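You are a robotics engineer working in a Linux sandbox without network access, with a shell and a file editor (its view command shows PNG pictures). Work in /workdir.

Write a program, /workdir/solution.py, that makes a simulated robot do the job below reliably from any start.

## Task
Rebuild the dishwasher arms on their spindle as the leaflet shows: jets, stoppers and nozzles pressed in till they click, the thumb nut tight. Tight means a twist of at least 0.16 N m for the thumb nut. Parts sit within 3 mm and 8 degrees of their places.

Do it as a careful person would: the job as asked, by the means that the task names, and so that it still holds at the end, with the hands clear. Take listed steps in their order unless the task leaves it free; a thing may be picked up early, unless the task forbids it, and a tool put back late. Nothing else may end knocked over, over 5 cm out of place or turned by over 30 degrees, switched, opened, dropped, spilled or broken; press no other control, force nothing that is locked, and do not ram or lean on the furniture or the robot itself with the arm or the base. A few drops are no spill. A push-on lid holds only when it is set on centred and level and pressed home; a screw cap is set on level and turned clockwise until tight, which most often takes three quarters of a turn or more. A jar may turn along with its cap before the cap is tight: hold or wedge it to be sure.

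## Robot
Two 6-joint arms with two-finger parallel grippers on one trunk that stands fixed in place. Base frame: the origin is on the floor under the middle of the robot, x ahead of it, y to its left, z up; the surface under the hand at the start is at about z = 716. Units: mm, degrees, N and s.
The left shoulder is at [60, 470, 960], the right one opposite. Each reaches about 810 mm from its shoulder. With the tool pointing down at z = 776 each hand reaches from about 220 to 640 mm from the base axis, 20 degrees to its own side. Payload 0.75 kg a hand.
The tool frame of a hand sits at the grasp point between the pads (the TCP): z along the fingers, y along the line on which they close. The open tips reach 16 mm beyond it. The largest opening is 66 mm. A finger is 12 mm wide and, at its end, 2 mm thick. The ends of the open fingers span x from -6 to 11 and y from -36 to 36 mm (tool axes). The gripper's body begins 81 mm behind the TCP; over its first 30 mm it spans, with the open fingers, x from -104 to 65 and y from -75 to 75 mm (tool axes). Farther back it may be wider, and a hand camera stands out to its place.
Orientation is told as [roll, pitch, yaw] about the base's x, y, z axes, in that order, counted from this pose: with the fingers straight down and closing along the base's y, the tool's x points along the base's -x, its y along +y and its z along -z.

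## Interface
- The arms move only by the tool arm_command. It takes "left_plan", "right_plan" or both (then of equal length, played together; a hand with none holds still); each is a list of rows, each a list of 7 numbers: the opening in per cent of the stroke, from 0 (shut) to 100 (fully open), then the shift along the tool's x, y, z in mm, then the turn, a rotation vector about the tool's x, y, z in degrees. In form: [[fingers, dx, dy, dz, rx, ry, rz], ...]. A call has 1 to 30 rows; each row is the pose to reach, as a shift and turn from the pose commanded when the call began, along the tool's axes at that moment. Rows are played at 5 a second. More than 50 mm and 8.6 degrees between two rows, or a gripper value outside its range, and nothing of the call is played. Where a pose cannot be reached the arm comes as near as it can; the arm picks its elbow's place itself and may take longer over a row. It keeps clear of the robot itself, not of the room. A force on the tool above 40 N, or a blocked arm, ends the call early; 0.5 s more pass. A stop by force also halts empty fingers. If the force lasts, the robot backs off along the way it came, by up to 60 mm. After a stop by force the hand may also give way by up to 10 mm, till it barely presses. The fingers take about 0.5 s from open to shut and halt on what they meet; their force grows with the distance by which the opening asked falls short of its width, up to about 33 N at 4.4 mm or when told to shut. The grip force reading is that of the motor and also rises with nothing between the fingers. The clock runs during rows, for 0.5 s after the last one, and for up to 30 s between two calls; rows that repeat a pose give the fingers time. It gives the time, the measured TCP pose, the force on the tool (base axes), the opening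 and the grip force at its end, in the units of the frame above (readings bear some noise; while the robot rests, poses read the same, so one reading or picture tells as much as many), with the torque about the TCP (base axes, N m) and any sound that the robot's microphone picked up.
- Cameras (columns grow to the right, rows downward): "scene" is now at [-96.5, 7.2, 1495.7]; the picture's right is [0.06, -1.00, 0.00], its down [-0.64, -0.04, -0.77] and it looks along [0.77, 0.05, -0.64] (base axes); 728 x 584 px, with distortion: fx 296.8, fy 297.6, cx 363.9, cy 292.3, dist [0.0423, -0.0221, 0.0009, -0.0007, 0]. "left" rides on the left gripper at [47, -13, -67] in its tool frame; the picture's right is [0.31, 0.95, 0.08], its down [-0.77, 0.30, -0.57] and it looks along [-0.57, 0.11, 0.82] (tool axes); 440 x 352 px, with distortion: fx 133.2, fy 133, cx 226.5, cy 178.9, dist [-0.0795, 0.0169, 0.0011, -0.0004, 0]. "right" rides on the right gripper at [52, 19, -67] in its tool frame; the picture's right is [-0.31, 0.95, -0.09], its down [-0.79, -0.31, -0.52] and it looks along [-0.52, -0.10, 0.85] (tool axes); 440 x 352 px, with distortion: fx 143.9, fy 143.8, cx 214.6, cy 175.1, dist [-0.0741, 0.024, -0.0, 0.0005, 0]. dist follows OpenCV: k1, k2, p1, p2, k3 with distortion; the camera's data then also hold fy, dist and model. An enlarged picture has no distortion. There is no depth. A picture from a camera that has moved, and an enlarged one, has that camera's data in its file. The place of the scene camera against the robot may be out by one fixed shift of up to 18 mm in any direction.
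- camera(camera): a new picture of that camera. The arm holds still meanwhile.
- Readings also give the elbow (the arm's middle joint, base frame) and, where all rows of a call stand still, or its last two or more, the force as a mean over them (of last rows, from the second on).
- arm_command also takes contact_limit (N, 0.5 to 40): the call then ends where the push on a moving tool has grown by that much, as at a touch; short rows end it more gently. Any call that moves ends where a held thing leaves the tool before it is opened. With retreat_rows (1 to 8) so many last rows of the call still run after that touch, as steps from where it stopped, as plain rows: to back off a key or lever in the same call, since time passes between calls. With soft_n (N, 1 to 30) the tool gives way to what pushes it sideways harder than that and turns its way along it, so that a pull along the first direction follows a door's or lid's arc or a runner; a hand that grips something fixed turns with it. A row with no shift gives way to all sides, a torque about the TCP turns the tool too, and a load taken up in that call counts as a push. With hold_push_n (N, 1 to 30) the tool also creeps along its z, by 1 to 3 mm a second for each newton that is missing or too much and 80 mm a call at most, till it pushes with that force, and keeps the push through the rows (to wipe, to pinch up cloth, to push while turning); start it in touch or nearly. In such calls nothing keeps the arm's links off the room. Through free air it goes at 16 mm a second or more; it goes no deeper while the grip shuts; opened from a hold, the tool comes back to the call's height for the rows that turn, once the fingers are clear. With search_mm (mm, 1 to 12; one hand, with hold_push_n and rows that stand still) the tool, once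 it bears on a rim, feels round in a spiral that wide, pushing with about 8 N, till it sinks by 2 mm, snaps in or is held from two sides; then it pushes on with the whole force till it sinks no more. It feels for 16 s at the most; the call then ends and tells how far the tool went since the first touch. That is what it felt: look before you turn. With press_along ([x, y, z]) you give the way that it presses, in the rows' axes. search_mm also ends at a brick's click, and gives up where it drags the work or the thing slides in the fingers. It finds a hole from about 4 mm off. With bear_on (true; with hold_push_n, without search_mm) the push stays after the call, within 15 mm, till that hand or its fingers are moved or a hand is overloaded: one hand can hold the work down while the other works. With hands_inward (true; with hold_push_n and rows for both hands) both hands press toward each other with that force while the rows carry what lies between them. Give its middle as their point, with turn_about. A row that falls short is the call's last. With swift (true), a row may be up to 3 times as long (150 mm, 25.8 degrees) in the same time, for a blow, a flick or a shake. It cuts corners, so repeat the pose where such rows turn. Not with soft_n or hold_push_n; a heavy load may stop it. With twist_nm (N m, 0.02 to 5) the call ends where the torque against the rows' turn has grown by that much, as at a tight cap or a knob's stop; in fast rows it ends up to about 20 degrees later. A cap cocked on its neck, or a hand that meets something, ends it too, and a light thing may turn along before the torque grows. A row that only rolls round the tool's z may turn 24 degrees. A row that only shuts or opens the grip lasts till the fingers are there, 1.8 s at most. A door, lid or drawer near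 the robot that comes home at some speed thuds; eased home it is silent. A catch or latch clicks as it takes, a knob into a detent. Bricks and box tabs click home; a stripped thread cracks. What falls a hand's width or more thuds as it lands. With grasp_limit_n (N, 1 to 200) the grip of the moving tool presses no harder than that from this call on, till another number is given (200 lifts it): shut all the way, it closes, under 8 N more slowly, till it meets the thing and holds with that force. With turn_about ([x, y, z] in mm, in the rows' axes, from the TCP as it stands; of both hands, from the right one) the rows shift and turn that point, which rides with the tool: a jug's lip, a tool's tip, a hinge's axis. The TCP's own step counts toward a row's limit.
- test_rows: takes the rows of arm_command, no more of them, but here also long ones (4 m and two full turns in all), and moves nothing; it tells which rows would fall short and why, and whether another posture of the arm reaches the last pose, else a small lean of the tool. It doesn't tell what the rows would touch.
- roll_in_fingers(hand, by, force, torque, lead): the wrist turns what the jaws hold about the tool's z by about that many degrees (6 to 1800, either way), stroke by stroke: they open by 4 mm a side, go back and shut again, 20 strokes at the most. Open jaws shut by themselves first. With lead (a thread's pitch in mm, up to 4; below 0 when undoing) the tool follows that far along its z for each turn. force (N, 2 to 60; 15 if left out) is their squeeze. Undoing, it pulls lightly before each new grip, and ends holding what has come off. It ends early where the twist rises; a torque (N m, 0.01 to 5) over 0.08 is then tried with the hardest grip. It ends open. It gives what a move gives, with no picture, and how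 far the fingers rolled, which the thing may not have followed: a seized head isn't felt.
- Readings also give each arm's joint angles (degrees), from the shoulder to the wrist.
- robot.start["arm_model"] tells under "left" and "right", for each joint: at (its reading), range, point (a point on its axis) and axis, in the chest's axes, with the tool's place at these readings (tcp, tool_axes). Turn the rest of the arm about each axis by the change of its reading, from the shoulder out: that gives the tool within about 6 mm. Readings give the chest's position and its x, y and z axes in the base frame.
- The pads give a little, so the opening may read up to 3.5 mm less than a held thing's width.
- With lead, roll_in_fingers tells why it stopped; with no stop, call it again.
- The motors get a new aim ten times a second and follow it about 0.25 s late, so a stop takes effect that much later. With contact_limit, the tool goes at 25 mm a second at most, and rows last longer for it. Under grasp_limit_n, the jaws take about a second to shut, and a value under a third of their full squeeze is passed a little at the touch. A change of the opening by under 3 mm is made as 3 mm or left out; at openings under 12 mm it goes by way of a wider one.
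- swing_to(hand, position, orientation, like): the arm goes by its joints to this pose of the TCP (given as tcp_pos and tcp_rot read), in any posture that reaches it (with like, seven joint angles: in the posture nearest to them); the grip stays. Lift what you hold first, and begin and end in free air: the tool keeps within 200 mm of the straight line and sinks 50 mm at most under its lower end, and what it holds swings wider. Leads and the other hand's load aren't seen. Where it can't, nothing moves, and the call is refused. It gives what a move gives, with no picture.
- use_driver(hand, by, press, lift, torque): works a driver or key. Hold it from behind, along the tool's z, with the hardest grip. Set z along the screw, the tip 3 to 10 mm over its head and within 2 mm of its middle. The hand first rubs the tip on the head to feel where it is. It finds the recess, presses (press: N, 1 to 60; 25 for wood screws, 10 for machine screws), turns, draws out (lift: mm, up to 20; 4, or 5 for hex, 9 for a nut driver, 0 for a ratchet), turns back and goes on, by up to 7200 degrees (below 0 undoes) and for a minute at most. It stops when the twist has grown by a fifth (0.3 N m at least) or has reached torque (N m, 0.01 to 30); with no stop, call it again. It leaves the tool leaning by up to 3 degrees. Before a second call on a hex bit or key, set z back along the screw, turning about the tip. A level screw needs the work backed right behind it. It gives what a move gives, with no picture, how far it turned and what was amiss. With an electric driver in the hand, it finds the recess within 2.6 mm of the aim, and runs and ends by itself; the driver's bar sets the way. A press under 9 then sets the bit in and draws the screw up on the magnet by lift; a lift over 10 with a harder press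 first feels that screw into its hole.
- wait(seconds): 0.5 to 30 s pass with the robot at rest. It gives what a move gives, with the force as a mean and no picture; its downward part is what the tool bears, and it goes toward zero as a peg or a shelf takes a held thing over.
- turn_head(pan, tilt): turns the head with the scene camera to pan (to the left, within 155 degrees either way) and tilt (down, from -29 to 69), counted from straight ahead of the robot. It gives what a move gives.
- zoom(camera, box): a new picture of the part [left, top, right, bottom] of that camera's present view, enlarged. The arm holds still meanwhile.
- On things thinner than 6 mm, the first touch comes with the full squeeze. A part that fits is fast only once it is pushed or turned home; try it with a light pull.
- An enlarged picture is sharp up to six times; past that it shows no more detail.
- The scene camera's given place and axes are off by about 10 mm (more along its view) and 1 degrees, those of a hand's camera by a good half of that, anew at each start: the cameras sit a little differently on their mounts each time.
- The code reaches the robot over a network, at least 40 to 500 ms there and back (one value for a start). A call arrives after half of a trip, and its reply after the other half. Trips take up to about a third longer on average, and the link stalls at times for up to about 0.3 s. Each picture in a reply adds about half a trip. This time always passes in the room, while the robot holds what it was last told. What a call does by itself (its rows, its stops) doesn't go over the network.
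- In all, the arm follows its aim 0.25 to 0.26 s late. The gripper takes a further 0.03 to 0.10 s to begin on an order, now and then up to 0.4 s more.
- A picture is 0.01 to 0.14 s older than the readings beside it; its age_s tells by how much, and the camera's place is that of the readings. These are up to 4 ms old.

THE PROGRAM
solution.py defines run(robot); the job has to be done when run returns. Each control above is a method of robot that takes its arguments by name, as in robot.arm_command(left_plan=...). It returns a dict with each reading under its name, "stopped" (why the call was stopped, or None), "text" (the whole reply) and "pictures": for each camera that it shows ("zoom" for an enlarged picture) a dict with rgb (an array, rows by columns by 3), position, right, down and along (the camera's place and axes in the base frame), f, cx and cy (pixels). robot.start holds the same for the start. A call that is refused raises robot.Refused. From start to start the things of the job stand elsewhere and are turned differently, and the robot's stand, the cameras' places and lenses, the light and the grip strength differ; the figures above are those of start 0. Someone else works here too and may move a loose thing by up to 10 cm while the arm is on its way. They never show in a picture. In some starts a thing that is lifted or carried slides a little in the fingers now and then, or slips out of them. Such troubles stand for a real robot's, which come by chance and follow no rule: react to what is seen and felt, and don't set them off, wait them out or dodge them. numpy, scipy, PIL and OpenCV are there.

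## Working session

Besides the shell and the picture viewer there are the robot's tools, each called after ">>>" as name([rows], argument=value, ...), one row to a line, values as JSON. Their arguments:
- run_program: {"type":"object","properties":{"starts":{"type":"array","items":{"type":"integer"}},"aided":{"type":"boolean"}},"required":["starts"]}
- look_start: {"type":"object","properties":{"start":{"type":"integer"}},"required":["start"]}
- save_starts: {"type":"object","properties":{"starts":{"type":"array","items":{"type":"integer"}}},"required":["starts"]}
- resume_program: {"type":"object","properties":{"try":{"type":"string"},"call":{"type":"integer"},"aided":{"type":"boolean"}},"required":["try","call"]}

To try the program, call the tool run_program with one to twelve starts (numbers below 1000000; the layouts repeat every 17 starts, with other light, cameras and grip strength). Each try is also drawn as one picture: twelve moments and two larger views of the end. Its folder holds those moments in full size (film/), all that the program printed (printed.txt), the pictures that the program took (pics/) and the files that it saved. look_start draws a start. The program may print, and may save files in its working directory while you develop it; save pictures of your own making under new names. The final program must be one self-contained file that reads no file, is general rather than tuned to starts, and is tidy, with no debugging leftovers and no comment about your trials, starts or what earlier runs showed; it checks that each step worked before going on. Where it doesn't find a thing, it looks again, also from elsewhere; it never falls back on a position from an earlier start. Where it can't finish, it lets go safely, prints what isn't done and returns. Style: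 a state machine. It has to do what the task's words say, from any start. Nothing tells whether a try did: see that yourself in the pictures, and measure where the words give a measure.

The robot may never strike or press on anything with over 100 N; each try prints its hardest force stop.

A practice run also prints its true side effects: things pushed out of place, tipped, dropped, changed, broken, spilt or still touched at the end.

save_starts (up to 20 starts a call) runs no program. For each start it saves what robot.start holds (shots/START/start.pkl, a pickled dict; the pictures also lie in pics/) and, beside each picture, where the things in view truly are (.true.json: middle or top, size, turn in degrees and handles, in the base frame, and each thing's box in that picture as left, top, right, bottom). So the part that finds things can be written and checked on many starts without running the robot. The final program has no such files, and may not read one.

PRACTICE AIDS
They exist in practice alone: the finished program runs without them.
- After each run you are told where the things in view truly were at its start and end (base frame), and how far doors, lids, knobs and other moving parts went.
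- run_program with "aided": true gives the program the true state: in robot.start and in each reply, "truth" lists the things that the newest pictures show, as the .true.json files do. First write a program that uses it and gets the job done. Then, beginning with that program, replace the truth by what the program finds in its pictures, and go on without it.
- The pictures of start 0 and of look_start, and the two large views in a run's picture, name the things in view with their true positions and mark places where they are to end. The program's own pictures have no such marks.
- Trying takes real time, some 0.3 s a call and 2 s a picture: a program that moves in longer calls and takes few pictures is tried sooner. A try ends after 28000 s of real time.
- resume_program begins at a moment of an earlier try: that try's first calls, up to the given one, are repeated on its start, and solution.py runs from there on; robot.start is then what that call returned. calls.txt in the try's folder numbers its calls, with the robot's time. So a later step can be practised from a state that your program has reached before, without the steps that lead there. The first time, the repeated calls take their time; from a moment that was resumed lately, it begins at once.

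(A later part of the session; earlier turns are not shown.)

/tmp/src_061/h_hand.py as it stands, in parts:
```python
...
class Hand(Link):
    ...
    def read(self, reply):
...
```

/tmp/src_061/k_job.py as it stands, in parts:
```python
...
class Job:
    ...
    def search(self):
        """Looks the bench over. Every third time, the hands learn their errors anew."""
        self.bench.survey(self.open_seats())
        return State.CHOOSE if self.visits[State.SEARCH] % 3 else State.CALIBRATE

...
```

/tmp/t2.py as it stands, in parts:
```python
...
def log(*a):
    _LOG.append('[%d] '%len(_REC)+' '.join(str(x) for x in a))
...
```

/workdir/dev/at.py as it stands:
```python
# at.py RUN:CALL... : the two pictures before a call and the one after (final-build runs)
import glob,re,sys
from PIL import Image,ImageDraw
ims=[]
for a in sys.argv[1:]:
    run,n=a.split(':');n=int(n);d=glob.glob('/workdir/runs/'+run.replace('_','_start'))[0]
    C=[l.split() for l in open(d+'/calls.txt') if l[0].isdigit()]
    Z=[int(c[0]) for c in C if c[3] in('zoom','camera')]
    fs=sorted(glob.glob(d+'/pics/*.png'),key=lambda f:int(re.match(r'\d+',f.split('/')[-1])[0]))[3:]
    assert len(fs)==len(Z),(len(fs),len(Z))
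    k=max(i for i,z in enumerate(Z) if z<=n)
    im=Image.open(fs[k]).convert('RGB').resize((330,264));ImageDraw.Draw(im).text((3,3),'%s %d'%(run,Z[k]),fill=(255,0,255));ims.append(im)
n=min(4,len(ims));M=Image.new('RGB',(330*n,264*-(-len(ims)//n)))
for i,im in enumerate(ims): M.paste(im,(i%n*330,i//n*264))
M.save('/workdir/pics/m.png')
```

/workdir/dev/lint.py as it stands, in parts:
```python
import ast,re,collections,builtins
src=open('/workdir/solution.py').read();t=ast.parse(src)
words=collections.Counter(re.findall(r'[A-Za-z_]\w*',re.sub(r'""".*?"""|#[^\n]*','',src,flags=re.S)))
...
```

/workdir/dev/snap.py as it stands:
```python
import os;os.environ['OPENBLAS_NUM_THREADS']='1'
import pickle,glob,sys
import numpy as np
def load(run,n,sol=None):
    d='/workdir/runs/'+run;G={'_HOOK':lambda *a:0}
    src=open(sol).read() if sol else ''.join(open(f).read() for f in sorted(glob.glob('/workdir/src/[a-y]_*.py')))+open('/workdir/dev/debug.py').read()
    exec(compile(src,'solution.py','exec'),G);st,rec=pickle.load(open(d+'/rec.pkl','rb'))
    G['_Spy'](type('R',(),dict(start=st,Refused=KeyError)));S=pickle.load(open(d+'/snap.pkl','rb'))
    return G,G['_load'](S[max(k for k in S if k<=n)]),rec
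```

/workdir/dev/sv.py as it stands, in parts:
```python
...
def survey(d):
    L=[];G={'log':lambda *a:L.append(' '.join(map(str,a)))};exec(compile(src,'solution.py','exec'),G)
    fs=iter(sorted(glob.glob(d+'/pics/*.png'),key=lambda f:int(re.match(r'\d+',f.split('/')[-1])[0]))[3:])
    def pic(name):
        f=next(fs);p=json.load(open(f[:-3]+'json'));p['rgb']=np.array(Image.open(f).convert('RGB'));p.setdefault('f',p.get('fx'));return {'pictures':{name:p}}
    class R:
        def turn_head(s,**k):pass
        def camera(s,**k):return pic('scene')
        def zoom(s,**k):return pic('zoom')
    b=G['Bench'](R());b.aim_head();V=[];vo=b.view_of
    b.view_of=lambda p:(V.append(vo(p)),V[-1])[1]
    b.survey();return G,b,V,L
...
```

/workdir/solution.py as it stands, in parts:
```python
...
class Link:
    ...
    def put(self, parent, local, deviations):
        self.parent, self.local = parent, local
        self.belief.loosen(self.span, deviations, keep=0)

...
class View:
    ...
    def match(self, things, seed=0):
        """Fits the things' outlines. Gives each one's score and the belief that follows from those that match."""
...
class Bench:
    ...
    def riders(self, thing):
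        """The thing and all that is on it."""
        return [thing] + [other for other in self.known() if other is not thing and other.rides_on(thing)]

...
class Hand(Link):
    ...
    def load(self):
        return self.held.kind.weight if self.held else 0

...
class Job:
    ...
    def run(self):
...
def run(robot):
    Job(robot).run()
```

>>> run_program(starts=[2040,2041,2042,2043,2044,2045,2046,2047,2048,2049,2050,2051])

```text
start 2040: the program ran to its end; ended at 2361 s after 1850 calls; force stops 0; side effects: none; picture: runs/061_start2040/film.png
truly, at the start (base frame, mm): thrust washer middle [644.0, 125.0, 719.0], turned -57.0 degrees; wash arm middle [578.0, -94.0, 729.0], turned -99.0 degrees; spacer bush middle [511.0, 130.0, 724.0], turned -75.0 degrees; rinse arm middle [655.0, -119.0, 726.0], turned -96.0 degrees; wash jet middle [450.0, -436.0, 733.0], turned -52.0 degrees; wash jet middle [468.0, -397.0, 733.0], turned 75.0 degrees; wash jet middle [409.0, -417.0, 733.0], turned 62.0 degrees; wash jet middle [432.0, 196.0, 733.0], turned -122.0 degrees; wash jet middle [459.0, 140.0, 733.0], turned -38.0 degrees; wash jet middle [474.0, 181.0, 733.0], turned -157.0 degrees; clean-out stopper middle [374.0, 170.0, 733.0], turned 126.0 degrees; clean-out stopper middle [389.0, 211.0, 733.0], turned -65.0 degrees; rinse nozzle middle [368.0, -398.0, 733.0], turned 20.0 degrees; rinse nozzle middle [387.0, -358.0, 733.0], turned -50.0 degrees; rinse nozzle middle [417.0, 155.0, 733.0], turned -90.0 degrees; rinse nozzle middle [427.0, -378.0, 733.0], turned -61.0 degrees
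truly, at the end (base frame, mm): thrust washer middle [497.0, -121.0, 754.0], turned 173.0 degrees; wash arm middle [497.0, -120.0, 770.0], turned -88.0 degrees; spacer bush middle [497.0, -121.0, 791.0], turned -117.0 degrees; rinse arm middle [497.0, -120.0, 809.0], turned -88.0 degrees; wash jet middle [502.0, -255.0, 778.0], turned -35.0 degrees; wash jet middle [499.0, -175.0, 778.0], turned 141.0 degrees; wash jet middle [500.0, -215.0, 778.0], turned 93.0 degrees; wash jet middle [492.0, 15.0, 778.0], turned -172.0 degrees; wash jet middle [495.0, -65.0, 778.0], turned -72.0 degrees; wash jet middle [493.0, -25.0, 778.0], turned 178.0 degrees; clean-out stopper middle [490.0, 53.0, 778.0], turned 87.0 degrees; clean-out stopper middle [504.0, -294.0, 778.0], turned -95.0 degrees; rinse nozzle middle [503.0, -260.0, 816.0], turned 39.0 degrees; rinse nozzle middle [494.0, -45.0, 816.0], turned -59.0 degrees; rinse nozzle middle [491.0, 20.0, 816.0], turned -67.0 degrees; rinse nozzle middle [500.0, -195.0, 816.0], turned -39.0 degrees
The spray arms are rebuilt.

start 2041: the program ran to its end; ended at 2304 s after 1889 calls; force stops 2, the hardest at 44 N; side effects: none; picture: runs/061_start2041/film.png
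truly, at the start (base frame, mm): thrust washer middle [511.0, 231.0, 723.0], turned -70.0 degrees; wash arm middle [538.0, -88.0, 733.0], turned -73.0 degrees; spacer bush middle [569.0, 195.0, 728.0], turned -101.0 degrees; rinse arm middle [612.0, -88.0, 730.0], turned -84.0 degrees; wash jet middle [317.0, 130.0, 737.0], turned -48.0 degrees; wash jet middle [336.0, -385.0, 737.0], turned 130.0 degrees; wash jet middle [346.0, 164.0, 737.0], turned -126.0 degrees; wash jet middle [352.0, -426.0, 737.0], turned -171.0 degrees; wash jet middle [375.0, 198.0, 737.0], turned 43.0 degrees; wash jet middle [409.0, 170.0, 737.0], turned -74.0 degrees; clean-out stopper middle [419.0, -352.0, 737.0], turned -22.0 degrees; clean-out stopper middle [435.0, -392.0, 737.0], turned 76.0 degrees; rinse nozzle middle [351.0, 101.0, 737.0], turned 58.0 degrees; rinse nozzle middle [380.0, 136.0, 737.0], turned 24.0 degrees; rinse nozzle middle [377.0, -368.0, 737.0], turned -78.0 degrees; rinse nozzle middle [394.0, -409.0, 737.0], turned -51.0 degrees
truly, at the end (base frame, mm): thrust washer middle [468.0, -95.0, 758.0], turned -159.0 degrees; wash arm middle [468.0, -95.0, 774.0], turned -86.0 degrees; spacer bush middle [468.0, -94.0, 795.0], turned 68.0 degrees; rinse arm middle [468.0, -95.0, 813.0], turned -86.0 degrees; wash jet middle [472.0, -150.0, 782.0], turned 18.0 degrees; wash jet middle [477.0, -230.0, 782.0], turned -161.0 degrees; wash jet middle [465.0, -40.0, 782.0], turned -102.0 degrees; wash jet middle [474.0, -190.0, 782.0], turned -70.0 degrees; wash jet middle [460.0, 40.0, 782.0], turned 37.0 degrees; wash jet middle [462.0, 0.0, 782.0], turned -82.0 degrees; clean-out stopper middle [479.0, -269.0, 782.0], turned 80.0 degrees; clean-out stopper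 middle [457.0, 79.0, 782.0], turned 168.0 degrees; rinse nozzle middle [463.0, -20.0, 820.0], turned 51.0 degrees; rinse nozzle middle [458.0, 44.0, 820.0], turned 32.0 degrees; rinse nozzle middle [478.0, -235.0, 820.0], turned -27.0 degrees; rinse nozzle middle [474.0, -170.0, 820.0], turned -16.0 degrees
The spray arms are rebuilt.

start 2042: the program ran to its end; ended at 1362 s after 1291 calls; force stops 0; side effects: none; picture: runs/061_start2042/film.png
truly, at the start (base frame, mm): thrust washer middle [486.0, 51.0, 723.0], turned -82.0 degrees; wash arm middle [608.0, -208.0, 733.0], turned -92.0 degrees; spacer bush middle [647.0, 81.0, 728.0], turned -67.0 degrees; rinse arm middle [545.0, -173.0, 730.0], turned -96.0 degrees; wash jet middle [344.0, 121.0, 737.0], turned 115.0 degrees; wash jet middle [361.0, 81.0, 737.0], turned -139.0 degrees; wash jet middle [386.0, 139.0, 737.0], turned -62.0 degrees; wash jet middle [403.0, 98.0, 737.0], turned 23.0 degrees; wash jet middle [427.0, 156.0, 737.0], turned 4.0 degrees; wash jet middle [363.0, -438.0, 737.0], turned -83.0 degrees; clean-out stopper middle [393.0, -404.0, 737.0], turned -67.0 degrees; clean-out stopper middle [426.0, -433.0, 737.0], turned -170.0 degrees; rinse nozzle middle [444.0, 115.0, 737.0], turned -142.0 degrees; rinse nozzle middle [367.0, -501.0, 737.0], turned -173.0 degrees; rinse nozzle middle [334.0, -472.0, 737.0], turned 155.0 degrees; rinse nozzle middle [396.0, -467.0, 737.0], turned 88.0 degrees
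truly, at the end (base frame, mm): thrust washer middle [465.0, -179.0, 758.0], turned -120.0 degrees; wash arm middle [464.0, -179.0, 774.0], turned -96.0 degrees; spacer bush middle [464.0, -178.0, 795.0], turned 121.0 degrees; rinse arm middle [465.0, -178.0, 813.0], turned -103.0 degrees; wash jet middle [470.0, -125.0, 782.0], turned 67.0 degrees; wash jet middle [455.0, -274.0, 782.0], turned -177.0 degrees; wash jet middle [474.0, -85.0, 782.0], turned -91.0 degrees; wash jet middle [459.0, -234.0, 782.0], turned -11.0 degrees; wash jet middle [478.0, -45.0, 782.0], turned -14.0 degrees; wash jet middle [451.0, -314.0, 782.0], turned -54.0 degrees; clean-out stopper middle [447.0, -352.0, 782.0], turned 9.0 degrees; clean-out stopper middle [482.0, -6.0, 782.0], turned -106.0 degrees; rinse nozzle middle [439.0, 115.0, 737.0], turned -140.0 degrees; rinse nozzle middle [351.0, -493.0, 737.0], turned -173.0 degrees; rinse nozzle middle [320.0, -466.0, 743.0], turned 130.0 degrees; rinse nozzle middle [491.0, -413.0, 731.0], turned 67.0 degrees
Not done: 4 x nozzle not fitted, 1 x thumb nut not fitted, the rinse arm is not in line. Last trouble: there is no room to work on the rack.

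start 2043: the program ran to its end; ended at 2029 s after 1790 calls; force stops 0; side effects: none; picture: runs/061_start2043/film.png
truly, at the start (base frame, mm): thrust washer middle [454.0, 146.0, 721.0], turned -95.0 degrees; wash arm middle [485.0, -97.0, 731.0], turned -98.0 degrees; spacer bush middle [498.0, 132.0, 726.0], turned -100.0 degrees; rinse arm middle [564.0, -71.0, 728.0], turned -87.0 degrees; wash jet middle [391.0, -395.0, 736.0], turned 18.0 degrees; wash jet middle [329.0, -387.0, 735.0], turned -37.0 degrees; wash jet middle [365.0, -360.0, 735.0], turned 51.0 degrees; wash jet middle [253.0, 200.0, 735.0], turned -162.0 degrees; wash jet middle [343.0, 201.0, 735.0], turned -170.0 degrees; wash jet middle [344.0, 157.0, 735.0], turned 165.0 degrees; clean-out stopper middle [401.0, -333.0, 735.0], turned -142.0 degrees; clean-out stopper middle [427.0, -369.0, 735.0], turned -79.0 degrees; rinse nozzle middle [299.0, 156.0, 735.0], turned -39.0 degrees; rinse nozzle middle [298.0, 200.0, 735.0], turned -145.0 degrees; rinse nozzle middle [355.0, -422.0, 735.0], turned -76.0 degrees; rinse nozzle middle [254.0, 156.0, 735.0], turned 106.0 degrees
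truly, at the end (base frame, mm): thrust washer middle [408.0, -97.0, 756.0], turned -157.0 degrees; wash arm middle [408.0, -98.0, 772.0], turned 93.0 degrees; spacer bush middle [408.0, -98.0, 793.0], turned -145.0 degrees; rinse arm middle [408.0, -98.0, 811.0], turned -89.0 degrees; wash jet middle [410.0, -153.0, 780.0], turned -154.0 degrees; wash jet middle [414.0, -233.0, 780.0], turned 18.0 degrees; wash jet middle [412.0, -193.0, 780.0], turned -162.0 degrees; wash jet middle [404.0, -3.0, 780.0], turned -69.0 degrees; wash jet middle [402.0, 37.0, 780.0], turned -179.0 degrees; wash jet middle [405.0, -43.0, 780.0], turned -173.0 degrees; clean-out stopper middle [416.0, -272.0, 780.0], turned -68.0 degrees; clean-out stopper middle [400.0, 76.0, 780.0], turned -9.0 degrees; rinse nozzle middle [406.0, -23.0, 818.0], turned -8.0 degrees; rinse nozzle middle [404.0, 43.0, 819.0], turned -156.0 degrees; rinse nozzle middle [411.0, -238.0, 818.0], turned -72.0 degrees; rinse nozzle middle [410.0, -173.0, 818.0], turned -173.0 degrees
The spray arms are rebuilt.

start 2044: the program ran to its end; ended at 2164 s after 1970 calls; force stops 0; side effects: none; picture: runs/061_start2044/film.png
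truly, at the start (base frame, mm): thrust washer middle [538.0, 94.0, 719.0], turned -45.0 degrees; wash arm middle [547.0, -131.0, 729.0], turned -99.0 degrees; spacer bush middle [606.0, -435.0, 724.0], turned -110.0 degrees; rinse arm middle [606.0, -173.0, 726.0], turned -90.0 degrees; wash jet middle [377.0, 208.0, 733.0], turned 19.0 degrees; wash jet middle [463.0, 157.0, 733.0], turned 154.0 degrees; wash jet middle [422.0, 204.0, 733.0], turned -2.0 degrees; wash jet middle [418.0, 161.0, 733.0], turned -38.0 degrees; wash jet middle [467.0, 201.0, 733.0], turned -10.0 degrees; wash jet middle [440.0, -425.0, 733.0], turned -88.0 degrees; clean-out stopper middle [484.0, -433.0, 733.0], turned -84.0 degrees; clean-out stopper middle [477.0, -476.0, 733.0], turned 140.0 degrees; rinse nozzle middle [396.0, -418.0, 733.0], turned 116.0 degrees; rinse nozzle middle [388.0, -461.0, 733.0], turned 104.0 degrees; rinse nozzle middle [374.0, 164.0, 733.0], turned -43.0 degrees; rinse nozzle middle [433.0, -469.0, 733.0], turned -46.0 degrees
truly, at the end (base frame, mm): thrust washer middle [480.0, -141.0, 754.0], turned -160.0 degrees; wash arm middle [481.0, -140.0, 770.0], turned -93.0 degrees; spacer bush middle [480.0, -140.0, 791.0], turned -79.0 degrees; rinse arm middle [481.0, -140.0, 809.0], turned -93.0 degrees; wash jet middle [487.0, -6.0, 778.0], turned -5.0 degrees; wash jet middle [476.0, -235.0, 778.0], turned 118.0 degrees; wash jet middle [485.0, -46.0, 778.0], turned -47.0 degrees; wash jet middle [478.0, -195.0, 778.0], turned -76.0 degrees; wash jet middle [484.0, -86.0, 778.0], turned -63.0 degrees; wash jet middle [475.0, -275.0, 778.0], turned 19.0 degrees; clean-out stopper middle [473.0, -314.0, 778.0], turned 43.0 degrees; clean-out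 stopper middle [489.0, 33.0, 778.0], turned -93.0 degrees; rinse nozzle middle [484.0, -65.0, 816.0], turned 161.0 degrees; rinse nozzle middle [477.0, -215.0, 816.0], turned 153.0 degrees; rinse nozzle middle [488.0, 0.0, 816.0], turned -58.0 degrees; rinse nozzle middle [474.0, -280.0, 816.0], turned -64.0 degrees
The spray arms are rebuilt.

start 2045: the program ran to its end; ended at 2007 s after 1813 calls; force stops 0; side effects: none; picture: runs/061_start2045/film.png
truly, at the start (base frame, mm): thrust washer middle [601.0, 76.0, 725.0], turned -73.0 degrees; wash arm middle [614.0, -158.0, 735.0], turned -86.0 degrees; spacer bush middle [580.0, -470.0, 730.0], turned -95.0 degrees; rinse arm middle [550.0, -150.0, 732.0], turned -83.0 degrees; wash jet middle [294.0, -455.0, 739.0], turned 38.0 degrees; wash jet middle [382.0, -438.0, 739.0], turned -3.0 degrees; wash jet middle [338.0, -447.0, 739.0], turned -111.0 degrees; wash jet middle [391.0, -481.0, 739.0], turned 2.0 degrees; wash jet middle [348.0, 39.0, 740.0], turned 108.0 degrees; wash jet middle [370.0, 76.0, 739.0], turned 134.0 degrees; clean-out stopper middle [448.0, 31.0, 739.0], turned -2.0 degrees; clean-out stopper middle [425.0, -7.0, 739.0], turned 12.0 degrees; rinse nozzle middle [346.0, -490.0, 739.0], turned 42.0 degrees; rinse nozzle middle [386.0, 16.0, 739.0], turned 109.0 degrees; rinse nozzle middle [409.0, 53.0, 739.0], turned -161.0 degrees; rinse nozzle middle [302.0, -499.0, 739.0], turned -103.0 degrees
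truly, at the end (base frame, mm): thrust washer middle [466.0, -156.0, 760.0], turned -25.0 degrees; wash arm middle [466.0, -156.0, 776.0], turned -93.0 degrees; spacer bush middle [466.0, -156.0, 797.0], turned -77.0 degrees; rinse arm middle [466.0, -156.0, 815.0], turned -93.0 degrees; wash jet middle [462.0, -251.0, 784.0], turned 83.0 degrees; wash jet middle [468.0, -101.0, 784.0], turned 52.0 degrees; wash jet middle [464.0, -211.0, 784.0], turned -50.0 degrees; wash jet middle [460.0, -291.0, 784.0], turned 28.0 degrees; wash jet middle [472.0, -21.0, 784.0], turned -97.0 degrees; wash jet middle [470.0, -61.0, 784.0], turned -69.0 degrees; clean-out stopper middle [458.0, -330.0, 784.0], turned 146.0 degrees; clean-out stopper middle [474.0, 18.0, 784.0], turned 170.0 degrees; rinse nozzle middle [462.0, -231.0, 822.0], turned 74.0 degrees; rinse nozzle middle [472.0, -16.0, 822.0], turned 76.0 degrees; rinse nozzle middle [470.0, -81.0, 823.0], turned 176.0 degrees; rinse nozzle middle [459.0, -296.0, 822.0], turned -77.0 degrees
The spray arms are rebuilt.

start 2046: the program ran to its end; ended at 3080 s after 1979 calls; force stops 0; side effects: none; picture: runs/061_start2046/film.png
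truly, at the start (base frame, mm): thrust washer middle [578.0, 67.0, 719.0], turned -78.0 degrees; wash arm middle [558.0, -159.0, 729.0], turned -97.0 degrees; spacer bush middle [576.0, 162.0, 724.0], turned -103.0 degrees; rinse arm middle [622.0, -165.0, 726.0], turned -92.0 degrees; wash jet middle [456.0, -482.0, 733.0], turned -44.0 degrees; wash jet middle [441.0, 67.0, 733.0], turned 58.0 degrees; wash jet middle [395.0, -467.0, 733.0], turned -11.0 degrees; wash jet middle [423.0, 107.0, 733.0], turned 128.0 degrees; wash jet middle [506.0, 143.0, 733.0], turned -11.0 degrees; wash jet middle [523.0, 103.0, 733.0], turned 15.0 degrees; clean-out stopper middle [473.0, -421.0, 733.0], turned -99.0 degrees; clean-out stopper middle [495.0, -459.0, 733.0], turned -68.0 degrees; rinse nozzle middle [434.0, -444.0, 733.0], turned 64.0 degrees; rinse nozzle middle [417.0, -505.0, 733.0], turned -24.0 degrees; rinse nozzle middle [482.0, 85.0, 733.0], turned -4.0 degrees; rinse nozzle middle [465.0, 125.0, 733.0], turned 57.0 degrees
truly, at the end (base frame, mm): thrust washer middle [460.0, -159.0, 754.0], turned -118.0 degrees; wash arm middle [461.0, -159.0, 770.0], turned -92.0 degrees; spacer bush middle [461.0, -159.0, 791.0], turned -157.0 degrees; rinse arm middle [460.0, -159.0, 809.0], turned -92.0 degrees; wash jet middle [458.0, -254.0, 778.0], turned 113.0 degrees; wash jet middle [459.0, -214.0, 778.0], turned 23.0 degrees; wash jet middle [456.0, -294.0, 778.0], turned 52.0 degrees; wash jet middle [464.0, -64.0, 778.0], turned 84.0 degrees; wash jet middle [465.0, -24.0, 778.0], turned -27.0 degrees; wash jet middle [463.0, -104.0, 778.0], turned -42.0 degrees; clean-out stopper middle [455.0, -333.0, 778.0], turned -11.0 degrees; clean-out stopper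 middle [467.0, 15.0, 778.0], turned 21.0 degrees; rinse nozzle middle [457.0, -234.0, 816.0], turned 101.0 degrees; rinse nozzle middle [455.0, -299.0, 816.0], turned 2.0 degrees; rinse nozzle middle [463.0, -84.0, 816.0], turned -49.0 degrees; rinse nozzle middle [466.0, -19.0, 816.0], turned 50.0 degrees
The spray arms are rebuilt.

start 2047: the program ran to its end; ended at 2338 s after 1811 calls; force stops 0; side effects: none; picture: runs/061_start2047/film.png
truly, at the start (base frame, mm): thrust washer middle [584.0, 70.0, 722.0], turned -121.0 degrees; wash arm middle [558.0, -155.0, 732.0], turned -99.0 degrees; spacer bush middle [546.0, -498.0, 727.0], turned -104.0 degrees; rinse arm middle [616.0, -195.0, 729.0], turned -101.0 degrees; wash jet middle [476.0, -460.0, 736.0], turned 2.0 degrees; wash jet middle [508.0, -429.0, 736.0], turned -130.0 degrees; wash jet middle [384.0, 132.0, 736.0], turned -61.0 degrees; wash jet middle [476.0, -397.0, 736.0], turned -72.0 degrees; wash jet middle [413.0, -396.0, 736.0], turned -67.0 degrees; wash jet middle [418.0, 79.0, 736.0], turned -62.0 degrees; clean-out stopper middle [330.0, 100.0, 736.0], turned -150.0 degrees; clean-out stopper middle [341.0, 143.0, 736.0], turned -82.0 degrees; rinse nozzle middle [444.0, -365.0, 736.0], turned 8.0 degrees; rinse nozzle middle [428.0, 122.0, 736.0], turned 123.0 degrees; rinse nozzle middle [374.0, 89.0, 736.0], turned 118.0 degrees; rinse nozzle middle [445.0, -428.0, 736.0], turned 102.0 degrees
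truly, at the end (base frame, mm): thrust washer middle [467.0, -169.0, 757.0], turned 146.0 degrees; wash arm middle [467.0, -169.0, 773.0], turned -93.0 degrees; spacer bush middle [467.0, -169.0, 794.0], turned -71.0 degrees; rinse arm middle [467.0, -169.0, 812.0], turned -94.0 degrees; wash jet middle [459.0, -304.0, 781.0], turned 25.0 degrees; wash jet middle [462.0, -264.0, 781.0], turned -89.0 degrees; wash jet middle [476.0, -34.0, 781.0], turned -112.0 degrees; wash jet middle [464.0, -224.0, 781.0], turned 28.0 degrees; wash jet middle [471.0, -114.0, 781.0], turned -23.0 degrees; wash jet middle [473.0, -74.0, 781.0], turned -82.0 degrees; clean-out stopper middle [457.0, -343.0, 781.0], turned 169.0 degrees; clean-out stopper middle [478.0, 5.0, 781.0], turned -120.0 degrees; rinse nozzle middle [463.0, -244.0, 819.0], turned -42.0 degrees; rinse nozzle middle [476.0, -29.0, 819.0], turned 61.0 degrees; rinse nozzle middle [472.0, -94.0, 819.0], turned 60.0 degrees; rinse nozzle middle [459.0, -309.0, 819.0], turned 125.0 degrees
The spray arms are rebuilt.

start 2048: the program ran to its end; ended at 2090 s after 1726 calls; force stops 0; side effects: none; picture: runs/061_start2048/film.png
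truly, at the start (base frame, mm): thrust washer middle [505.0, 86.0, 729.0], turned -58.0 degrees; wash arm middle [560.0, -131.0, 739.0], turned -89.0 degrees; spacer bush middle [599.0, -393.0, 734.0], turned -67.0 degrees; rinse arm middle [618.0, -163.0, 736.0], turned -95.0 degrees; wash jet middle [364.0, 161.0, 743.0], turned -26.0 degrees; wash jet middle [440.0, -420.0, 743.0], turned 57.0 degrees; wash jet middle [301.0, 159.0, 743.0], turned 62.0 degrees; wash jet middle [481.0, -403.0, 743.0], turned -135.0 degrees; wash jet middle [506.0, -345.0, 743.0], turned 57.0 degrees; wash jet middle [333.0, 129.0, 743.0], turned 118.0 degrees; clean-out stopper middle [364.0, 224.0, 743.0], turned -102.0 degrees; clean-out stopper middle [396.0, 193.0, 743.0], turned -50.0 degrees; rinse nozzle middle [464.0, -362.0, 743.0], turned 23.0 degrees; rinse nozzle middle [333.0, 192.0, 743.0], turned -117.0 degrees; rinse nozzle middle [523.0, -386.0, 743.0], turned 172.0 degrees; rinse nozzle middle [423.0, -380.0, 743.0], turned 35.0 degrees
truly, at the end (base frame, mm): thrust washer middle [475.0, -126.0, 764.0], turned 172.0 degrees; wash arm middle [475.0, -127.0, 780.0], turned -88.0 degrees; spacer bush middle [475.0, -126.0, 801.0], turned -44.0 degrees; rinse arm middle [475.0, -126.0, 819.0], turned -87.0 degrees; wash jet middle [469.0, 8.0, 788.0], turned 31.0 degrees; wash jet middle [480.0, -262.0, 788.0], turned 76.0 degrees; wash jet middle [473.0, -72.0, 788.0], turned 154.0 degrees; wash jet middle [478.0, -222.0, 788.0], turned -94.0 degrees; wash jet middle [477.0, -182.0, 788.0], turned 170.0 degrees; wash jet middle [471.0, -32.0, 788.0], turned -154.0 degrees; clean-out stopper middle [481.0, -300.0, 788.0], turned -37.0 degrees; clean-out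 stopper middle [468.0, 47.0, 788.0], turned 16.0 degrees; rinse nozzle middle [471.0, -52.0, 826.0], turned 52.0 degrees; rinse nozzle middle [467.0, 13.0, 826.0], turned -71.0 degrees; rinse nozzle middle [482.0, -266.0, 826.0], turned -177.0 degrees; rinse nozzle middle [479.0, -201.0, 826.0], turned 55.0 degrees
The spray arms are rebuilt.

start 2049: the program ran to its end; ended at 1796 s after 1864 calls; force stops 0; side effects: none; picture: runs/061_start2049/film.png
truly, at the start (base frame, mm): thrust washer middle [572.0, 31.0, 720.0], turned -99.0 degrees; wash arm middle [476.0, -194.0, 730.0], turned -103.0 degrees; spacer bush middle [508.0, -506.0, 725.0], turned -67.0 degrees; rinse arm middle [543.0, -221.0, 727.0], turned -97.0 degrees; wash jet middle [371.0, -504.0, 735.0], turned -48.0 degrees; wash jet middle [311.0, 66.0, 734.0], turned 91.0 degrees; wash jet middle [374.0, 75.0, 734.0], turned 36.0 degrees; wash jet middle [337.0, -533.0, 734.0], turned 29.0 degrees; wash jet middle [410.0, 49.0, 734.0], turned -1.0 degrees; wash jet middle [384.0, 13.0, 734.0], turned -85.0 degrees; clean-out stopper middle [377.0, -441.0, 734.0], turned -55.0 degrees; clean-out stopper middle [405.0, -474.0, 734.0], turned 82.0 degrees; rinse nozzle middle [309.0, -500.0, 734.0], turned -146.0 degrees; rinse nozzle middle [348.0, 40.0, 734.0], turned 58.0 degrees; rinse nozzle middle [343.0, -470.0, 734.0], turned -15.0 degrees; rinse nozzle middle [337.0, 102.0, 734.0], turned 69.0 degrees
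truly, at the end (base frame, mm): thrust washer middle [405.0, -186.0, 755.0], turned -126.0 degrees; wash arm middle [405.0, -187.0, 771.0], turned -98.0 degrees; spacer bush middle [405.0, -186.0, 792.0], turned -40.0 degrees; rinse arm middle [405.0, -186.0, 810.0], turned -98.0 degrees; wash jet middle [392.0, -281.0, 779.0], turned 95.0 degrees; wash jet middle [418.0, -92.0, 779.0], turned 79.0 degrees; wash jet middle [424.0, -53.0, 779.0], turned 25.0 degrees; wash jet middle [387.0, -320.0, 779.0], turned 56.0 degrees; wash jet middle [413.0, -132.0, 779.0], turned 16.0 degrees; wash jet middle [398.0, -241.0, 779.0], turned -79.0 degrees; clean-out stopper middle [382.0, -359.0, 779.0], turned 16.0 degrees; clean-out stopper middle [429.0, -14.0, 779.0], turned 154.0 degrees; rinse nozzle middle [394.0, -260.0, 817.0], turned -93.0 degrees; rinse nozzle middle [416.0, -112.0, 817.0], turned 45.0 degrees; rinse nozzle middle [385.0, -325.0, 817.0], turned 15.0 degrees; rinse nozzle middle [425.0, -48.0, 817.0], turned 58.0 degrees
The spray arms are rebuilt.

start 2050: the program ran to its end; ended at 2510 s after 1957 calls; force stops 0; side effects: none; picture: runs/061_start2050/film.png
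truly, at the start (base frame, mm): thrust washer middle [570.0, 127.0, 718.0], turned -110.0 degrees; wash arm middle [539.0, -183.0, 728.0], turned -98.0 degrees; spacer bush middle [639.0, 158.0, 723.0], turned -133.0 degrees; rinse arm middle [607.0, -141.0, 725.0], turned -98.0 degrees; wash jet middle [386.0, -429.0, 732.0], turned -123.0 degrees; wash jet middle [365.0, 169.0, 732.0], turned -152.0 degrees; wash jet middle [418.0, -397.0, 732.0], turned 134.0 degrees; wash jet middle [323.0, 154.0, 732.0], turned 1.0 degrees; wash jet middle [408.0, 184.0, 732.0], turned -144.0 degrees; wash jet middle [422.0, 142.0, 732.0], turned -1.0 degrees; clean-out stopper middle [419.0, -334.0, 732.0], turned -14.0 degrees; clean-out stopper middle [450.0, -366.0, 732.0], turned 158.0 degrees; rinse nozzle middle [380.0, 127.0, 732.0], turned 143.0 degrees; rinse nozzle middle [387.0, -366.0, 732.0], turned -70.0 degrees; rinse nozzle middle [337.0, 112.0, 732.0], turned -153.0 degrees; rinse nozzle middle [355.0, -398.0, 732.0], turned 89.0 degrees
truly, at the end (base frame, mm): thrust washer middle [457.0, -157.0, 753.0], turned 178.0 degrees; wash arm middle [458.0, -157.0, 769.0], turned -93.0 degrees; spacer bush middle [457.0, -157.0, 790.0], turned 144.0 degrees; rinse arm middle [457.0, -156.0, 808.0], turned -94.0 degrees; wash jet middle [451.0, -292.0, 777.0], turned -68.0 degrees; wash jet middle [463.0, -62.0, 777.0], turned 177.0 degrees; wash jet middle [453.0, -252.0, 777.0], turned -98.0 degrees; wash jet middle [460.0, -102.0, 777.0], turned -12.0 degrees; wash jet middle [465.0, -22.0, 777.0], turned -175.0 degrees; wash jet middle [455.0, -212.0, 777.0], turned -30.0 degrees; clean-out stopper middle [449.0, -331.0, 777.0], turned 59.0 degrees; clean-out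 stopper middle [467.0, 17.0, 777.0], turned -131.0 degrees; rinse nozzle middle [466.0, -16.0, 815.0], turned 134.0 degrees; rinse nozzle middle [448.0, -296.0, 815.0], turned -60.0 degrees; rinse nozzle middle [462.0, -81.0, 815.0], turned -168.0 degrees; rinse nozzle middle [453.0, -231.0, 815.0], turned 113.0 degrees
The spray arms are rebuilt.

start 2051: the program ran to its end; ended at 1821 s after 1712 calls; force stops 0; side effects: none; picture: runs/061_start2051/film.png
truly, at the start (base frame, mm): thrust washer middle [521.0, 99.0, 719.0], turned -126.0 degrees; wash arm middle [582.0, -232.0, 729.0], turned -101.0 degrees; spacer bush middle [412.0, -476.0, 724.0], turned -108.0 degrees; rinse arm middle [518.0, -191.0, 726.0], turned -94.0 degrees; wash jet middle [387.0, 45.0, 733.0], turned 177.0 degrees; wash jet middle [282.0, -485.0, 733.0], turned 130.0 degrees; wash jet middle [343.0, 36.0, 733.0], turned 54.0 degrees; wash jet middle [334.0, 79.0, 733.0], turned -94.0 degrees; wash jet middle [378.0, 88.0, 733.0], turned 115.0 degrees; wash jet middle [364.0, -449.0, 733.0], turned -78.0 degrees; clean-out stopper middle [422.0, 98.0, 733.0], turned 171.0 degrees; clean-out stopper middle [431.0, 55.0, 733.0], turned -87.0 degrees; rinse nozzle middle [347.0, -409.0, 733.0], turned -150.0 degrees; rinse nozzle middle [306.0, -427.0, 733.0], turned -75.0 degrees; rinse nozzle middle [323.0, -467.0, 733.0], turned 83.0 degrees; rinse nozzle middle [264.0, -445.0, 733.0], turned -15.0 degrees
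truly, at the end (base frame, mm): thrust washer middle [448.0, -195.0, 754.0], turned 129.0 degrees; wash arm middle [448.0, -196.0, 770.0], turned -97.0 degrees; spacer bush middle [447.0, -196.0, 791.0], turned -75.0 degrees; rinse arm middle [448.0, -196.0, 809.0], turned 83.0 degrees; wash jet middle [465.0, -62.0, 778.0], turned -91.0 degrees; wash jet middle [431.0, -330.0, 778.0], turned 151.0 degrees; wash jet middle [455.0, -142.0, 778.0], turned 137.0 degrees; wash jet middle [441.0, -251.0, 778.0], turned 37.0 degrees; wash jet middle [460.0, -102.0, 778.0], turned -145.0 degrees; wash jet middle [436.0, -290.0, 778.0], turned -49.0 degrees; clean-out stopper middle [426.0, -369.0, 778.0], turned -86.0 degrees; clean-out stopper middle [470.0, -24.0, 778.0], turned 11.0 degrees; rinse nozzle middle [465.0, -57.0, 816.0], turned -160.0 degrees; rinse nozzle middle [457.0, -122.0, 816.0], turned -36.0 degrees; rinse nozzle middle [430.0, -335.0, 816.0], turned 100.0 degrees; rinse nozzle middle [438.0, -271.0, 816.0], turned 15.0 degrees
The spray arms are rebuilt.
```

```bash
cd /workdir; python3 dev/fin.py 061; sed -n 1030,1085p runs/061_start2042/calls.txt | awk '{printf "%s:%s ", $1,substr($4,1,2)}'
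```

```text
2040 recoveries at [] pull waits 38 []
2041 recoveries at ['1143', '1177', '1554'] pull waits 31 []
2042 recoveries at ['1099', '1114', '1125', '1162', '1171', '1180', '1217', '1226', '1235', '1272', '1281', '1290'] pull waits 10 []
2043 recoveries at [] pull waits 30 []
2044 recoveries at [] pull waits 9 []
2045 recoveries at [] pull waits 25 []
2046 recoveries at ['1295'] pull waits 21 []
2047 recoveries at [] pull waits 24 []
2048 recoveries at ['1357'] pull waits 35 []
2049 recoveries at ['541'] pull waits 24 []
2050 recoveries at ['1171'] pull waits 22 []
2051 recoveries at [] pull waits 52 []
1030:ar 1031:ar 1032:ar 1033:zo 1034:ar 1035:ar 1036:sw 1037:ar 1038:zo 1039:ar 1040:zo 1041:ar 1042:zo 1043:ar 1044:zo 1045:ar 1046:zo 1047:ar 1048:ar 1049:ar 1050:ar 1051:zo 1052:ar 1053:ar 1054:ar 1055:sw 1056:ar 1057:zo 1058:ar 1059:zo 1060:ar 1061:zo 1062:ar 1063:zo 1064:ar 1065:zo 1066:ar 1067:zo 1068:ar 1069:zo 1070:ar 1071:zo 1072:ar 1073:zo 1074:ar 1075:zo 1076:ar 1077:zo 1078:ar 1079:zo 1080:ar 1081:zo 1082:ar 1083:zo 1084:ar 1085:ar 
```

View /workdir/pics/ends.png

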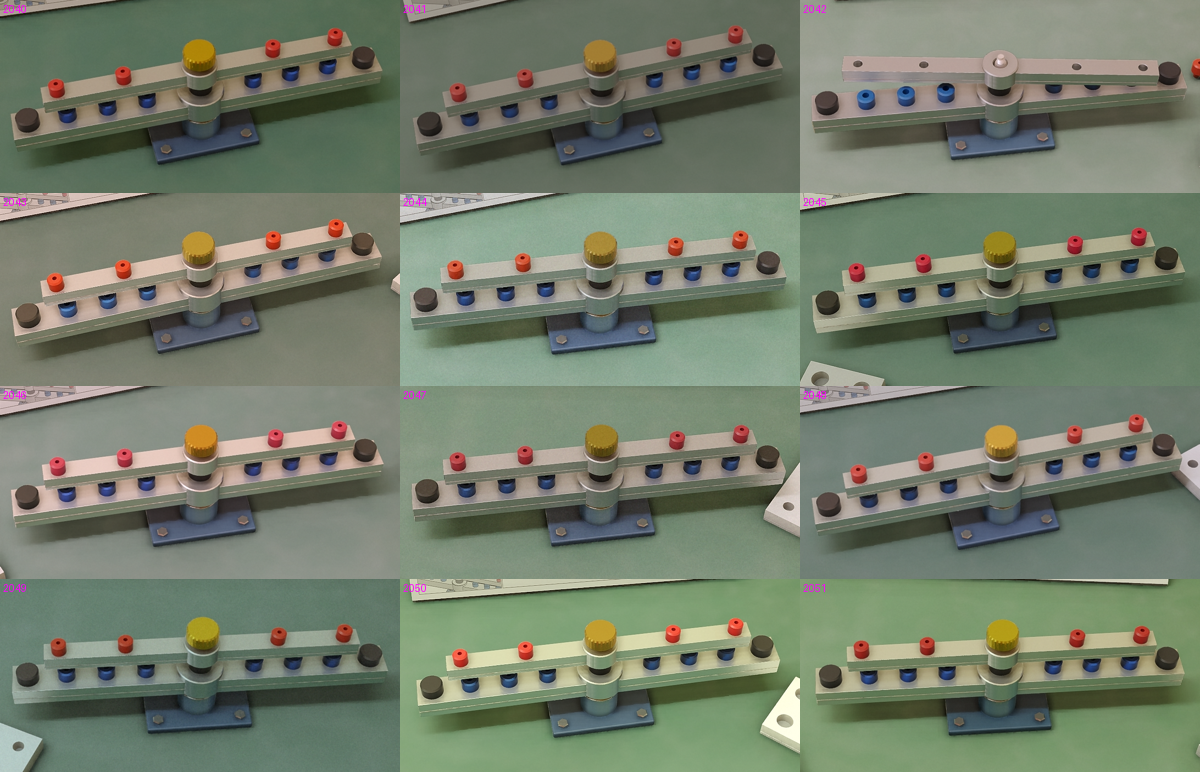

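```bash
cd /workdir; python3 - <<'EOF'
C=[l.split() for l in open('/workdir/runs/061_start2042/calls.txt') if l[0].isdigit()]
s=''.join(c[3][0] for c in C)
import re
print([m.end() for m in re.finditer('aaaaz',s)])
print(s[1085:1125])
EOF
python3 dev/at.py 061_2042:5 061_2042:300 061_2042:330 061_2042:360 061_2042:380 061_2042:400 061_2042:440 061_2042:480 061_2042:500 061_2042:1098 061_2042:1103 061_2042:1113
```

```text
[120, 140, 199, 230, 267, 294, 331, 368, 389, 464, 527, 594, 654, 722, 773, 828, 880, 921, 963, 985, 1033, 1051, 1098]
aaaaaaaaaaaazwwaszzzzzzzzaszwwaszzzzzzzw
```

View /workdir/pics/m.png

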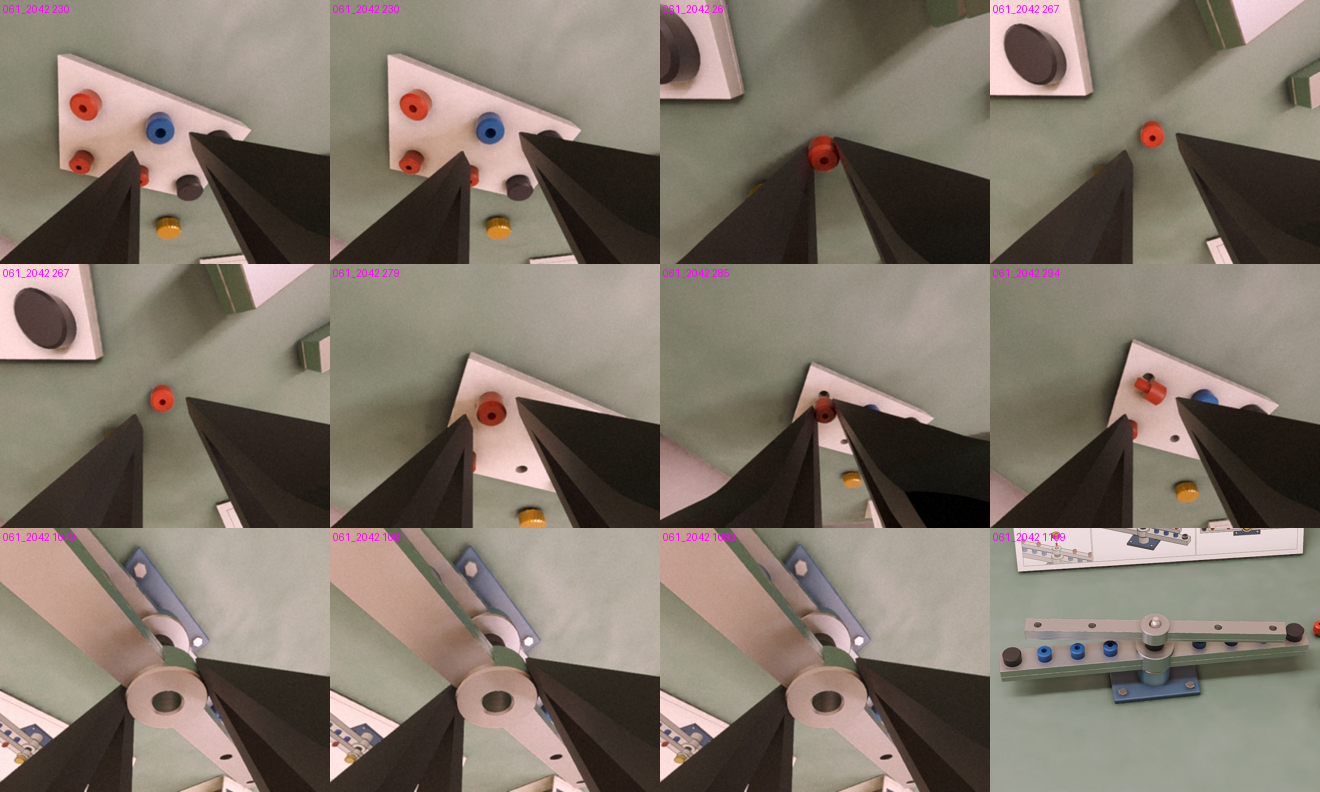

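```bash
cd /workdir; sed -n 274,302p runs/061_start2042/calls.txt | awk '{printf "%s:%s ", $1,substr($4,1,2)}'; python3 dev/at.py 061_2042:231 061_2042:233 061_2042:262 061_2042:267 061_2042:269 061_2042:280 061_2042:286 061_2042:294 061_2042:1080 061_2042:1082 061_2042:1085 061_2042:1109
```

```text
274:ar 275:zo 276:ar 277:zo 278:ar 279:zo 280:ar 281:ar 282:ar 283:zo 284:ar 285:zo 286:ar 287:ar 288:ar 289:ar 290:ar 291:ar 292:ar 293:ar 294:zo 295:ar 296:sw 297:ar 298:zo 299:ar 300:zo 301:ar 302:zo 
```

View /workdir/pics/m.png

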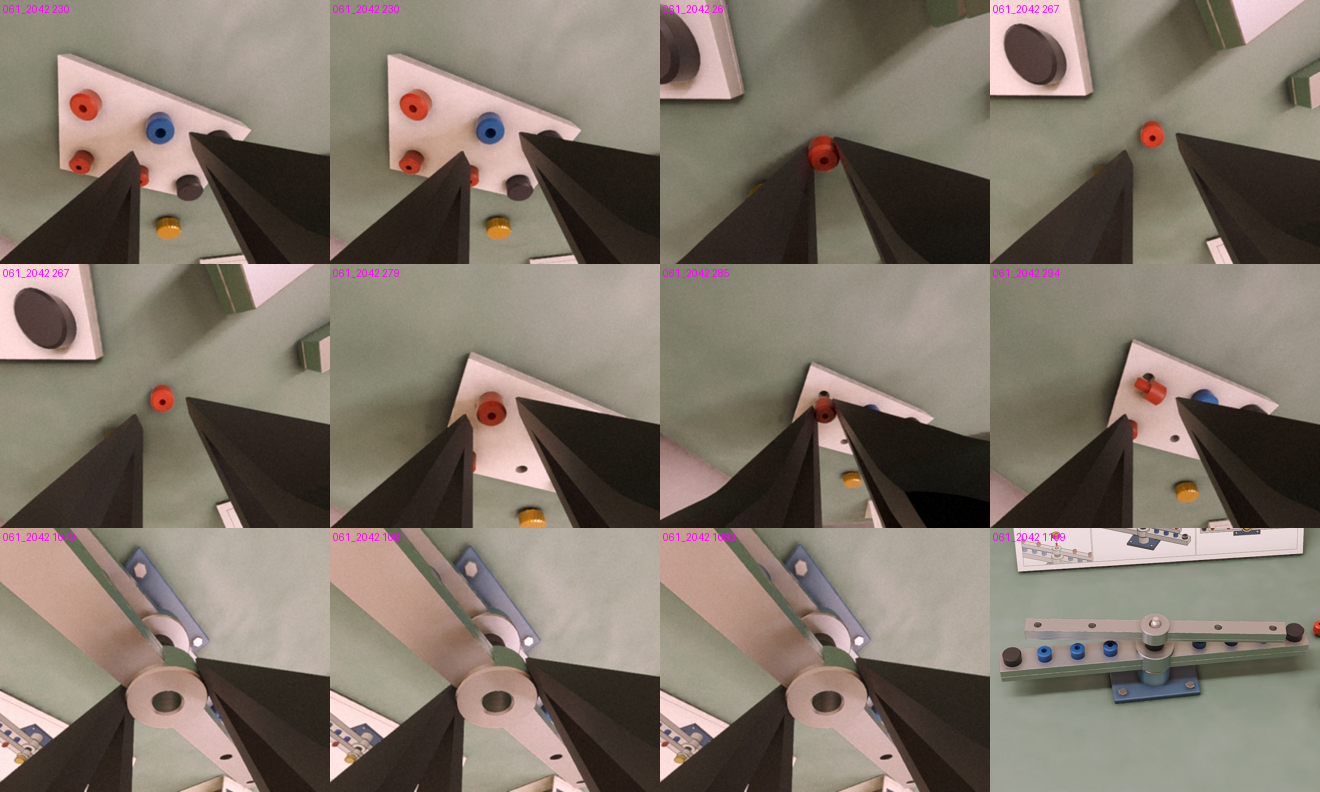

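```bash
cd /workdir; python3 - <<'EOF'
import glob,re,numpy as np
R=[]
for f in sorted(glob.glob('runs/0[56]*/log.txt')):
    L=open(f).read().split('\n')
    for i,l in enumerate(L):
        if 'clearance' in l:
            v=[float(x) for x in re.findall(r'-?\d+\.?\d*',l)]
            z=[float(m[1]) for m in (re.search(r'-> \[[^,]*,[^,]*, ([\d.]+)\]',k) for k in L[i-14:i]) if m]
            R.append((v[3],v[7],z[-1]-z[-2],v[1],v[2],np.degrees(np.arccos(min(v[6],1))),f.split('/')[1],int(v[0])))
A=np.array([r[:6] for r in R]);print(len(A))
h,e=np.histogram(A[:,0],np.arange(-6,26));print(dict(zip(e.tolist(),h.tolist())))
T=A[A[:,0]<=8];F=A[A[:,0]>8]
np.set_printoptions(suppress=True,precision=1)
print('tight',len(T),np.percentile(T,[0,5,50,95,100],axis=0));print('free',np.percentile(F,[0,1,50,99,100],axis=0))
print([(round(r[0],1),round(r[1],1),round(r[2],1))+r[6:] for r in R if 2.5<r[0]<10.5])
EOF
```

```text
614
{-6: 0, -5: 0, -4: 1, -3: 3, -2: 2, -1: 13, 0: 42, 1: 0, 2: 0, 3: 0, 4: 0, 5: 0, 6: 0, 7: 0, 8: 0, 9: 1, 10: 0, 11: 0, 12: 0, 13: 3, 14: 22, 15: 116, 16: 189, 17: 132, 18: 53, 19: 21, 20: 10, 21: 5, 22: 1, 23: 0, 24: 0}
tight 61 [[-3.3  9.6 10.5 -4.1 -5.9  0. ]
 [-2.1 12.3 12.4 -0.9 -2.1  0. ]
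 [ 0.1 14.6 14.6  0.  -0.   0. ]
 [ 0.4 16.1 16.   0.3  1.4  0. ]
 [ 0.6 17.8 16.4  2.9  2.   8.1]]
free [[10.  -0.5 13.  -4.7 -3.5  0. ]
 [14.3 -0.1 14.4 -3.8 -3.   0. ]
 [16.7  0.  16.6 -0.6  0.9  0. ]
 [21.   0.9 20.5  4.1  4.4  0. ]
 [22.   5.2 21.7  5.   4.9  0. ]]
[(10.0, 5.2, 16.9, '052_start8', 1143)]
```

```bash
cd /workdir/dev; cat > cf.py <<'EOF'
# cf.py RUN...: both hypotheses' scores in comes_free
from snap import *
import re
from PIL import Image
from multiprocessing import Pool
class End(BaseException):pass
def one(run):
    d='/workdir/runs/'+run;out=[]
    ns=[int(m[1]) for m in re.finditer(r'\[(\d+)\]    clearance',open(d+'/log.txt').read())]
    G,_,rec=load(run,0,d+'/solution.py');S=pickle.load(open(d+'/snap.pkl','rb'))
    Z=[i for i,r in enumerate(rec) if r[0] in('zoom','camera')]
    fs=dict(zip(Z,sorted(glob.glob(d+'/pics/*.png'),key=lambda f:int(re.match(r'\d+',f.split('/')[-1])[0]))[3:]))
    class Mock:
        def __getattr__(s,n):
            def f(**kw):
                m,k,r=rec[s.i];assert m==n
                r=dict(r);r['pictures']={c:dict(p,rgb=np.array(Image.open(fs[s.i]).convert('RGB'))) for c,p in r['pictures'].items()};s.i+=1;return r
            return f
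    def choose(b,options,views,least):
        res=[]
        for thing,*place in options:
            before=thing.parent,thing.local,b.belief.mean.copy(),b.belief.cov.copy();thing.put(*place)
            sc,b.belief.mean,_=views[0].match(b.riders(thing));st=b.belief.mean[thing.span]
            res+=[np.mean(list(sc.values()) or [.45]),len(sc),st[2],np.linalg.norm(st[:2])]
            thing.parent,thing.local,b.belief.mean,b.belief.cov=before
        out.append((run,m.i,job.thing.kind.name,*res));raise End()
    G['Bench'].choose=choose
    for n in ns:
        m=Mock();m.i=max(k for k in S if k<n);G['_SPY'][0]._r=m;job=G['_load'](S[m.i])
        try:job.run()
        except End:pass
        except Exception as e:pass
    return out
with Pool(2) as p:R=sum(p.map(one,sys.argv[1:],1),[])
pickle.dump(R,open('/tmp/cf.pkl','wb'))
D=np.array([r[3]-r[7] for r in R]);print(len(R));h,e=np.histogram(D,np.arange(-1,1.01,.1));print(dict(zip(e.round(1).tolist(),h.tolist())))
for r in sorted(R,key=lambda r:r[3]-r[7]):
    if r[3]-r[7]<.1:print(*r[:3],np.round(r[3:],2))
EOF
cd /workdir/runs; L=$(ls -d 058_* 060_* 051_start2 052_start2 054_start36); cd ../dev; time timeout 570 python3 cf.py $L
```

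```text
multiprocessing.pool.RemoteTraceback: 
"""
Traceback (most recent call last):
  File "/workdir/dev/cf.py", line 9, in one
    ns=[int(m[1]) for m in re.finditer(r'\[(\d+)\]    clearance',open(d+'/log.txt').read())]
                                                                 ~~~~^^^^^^^^^^^^^^
FileNotFoundError: [Errno 2] No such file or directory: '/workdir/runs/051_start2/log.txt'
"""

The above exception was the direct cause of the following exception:

Traceback (most recent call last):
  File "/workdir/dev/cf.py", line 34, in <module>
    with Pool(2) as p:R=sum(p.map(one,sys.argv[1:],1),[])
                            ~~~~~^^^^^^^^^^^^^^^^^^^^
FileNotFoundError: [Errno 2] No such file or directory: '/workdir/runs/051_start2/log.txt'

real	3m27.624s
user	6m27.148s
sys	0m6.777s
```

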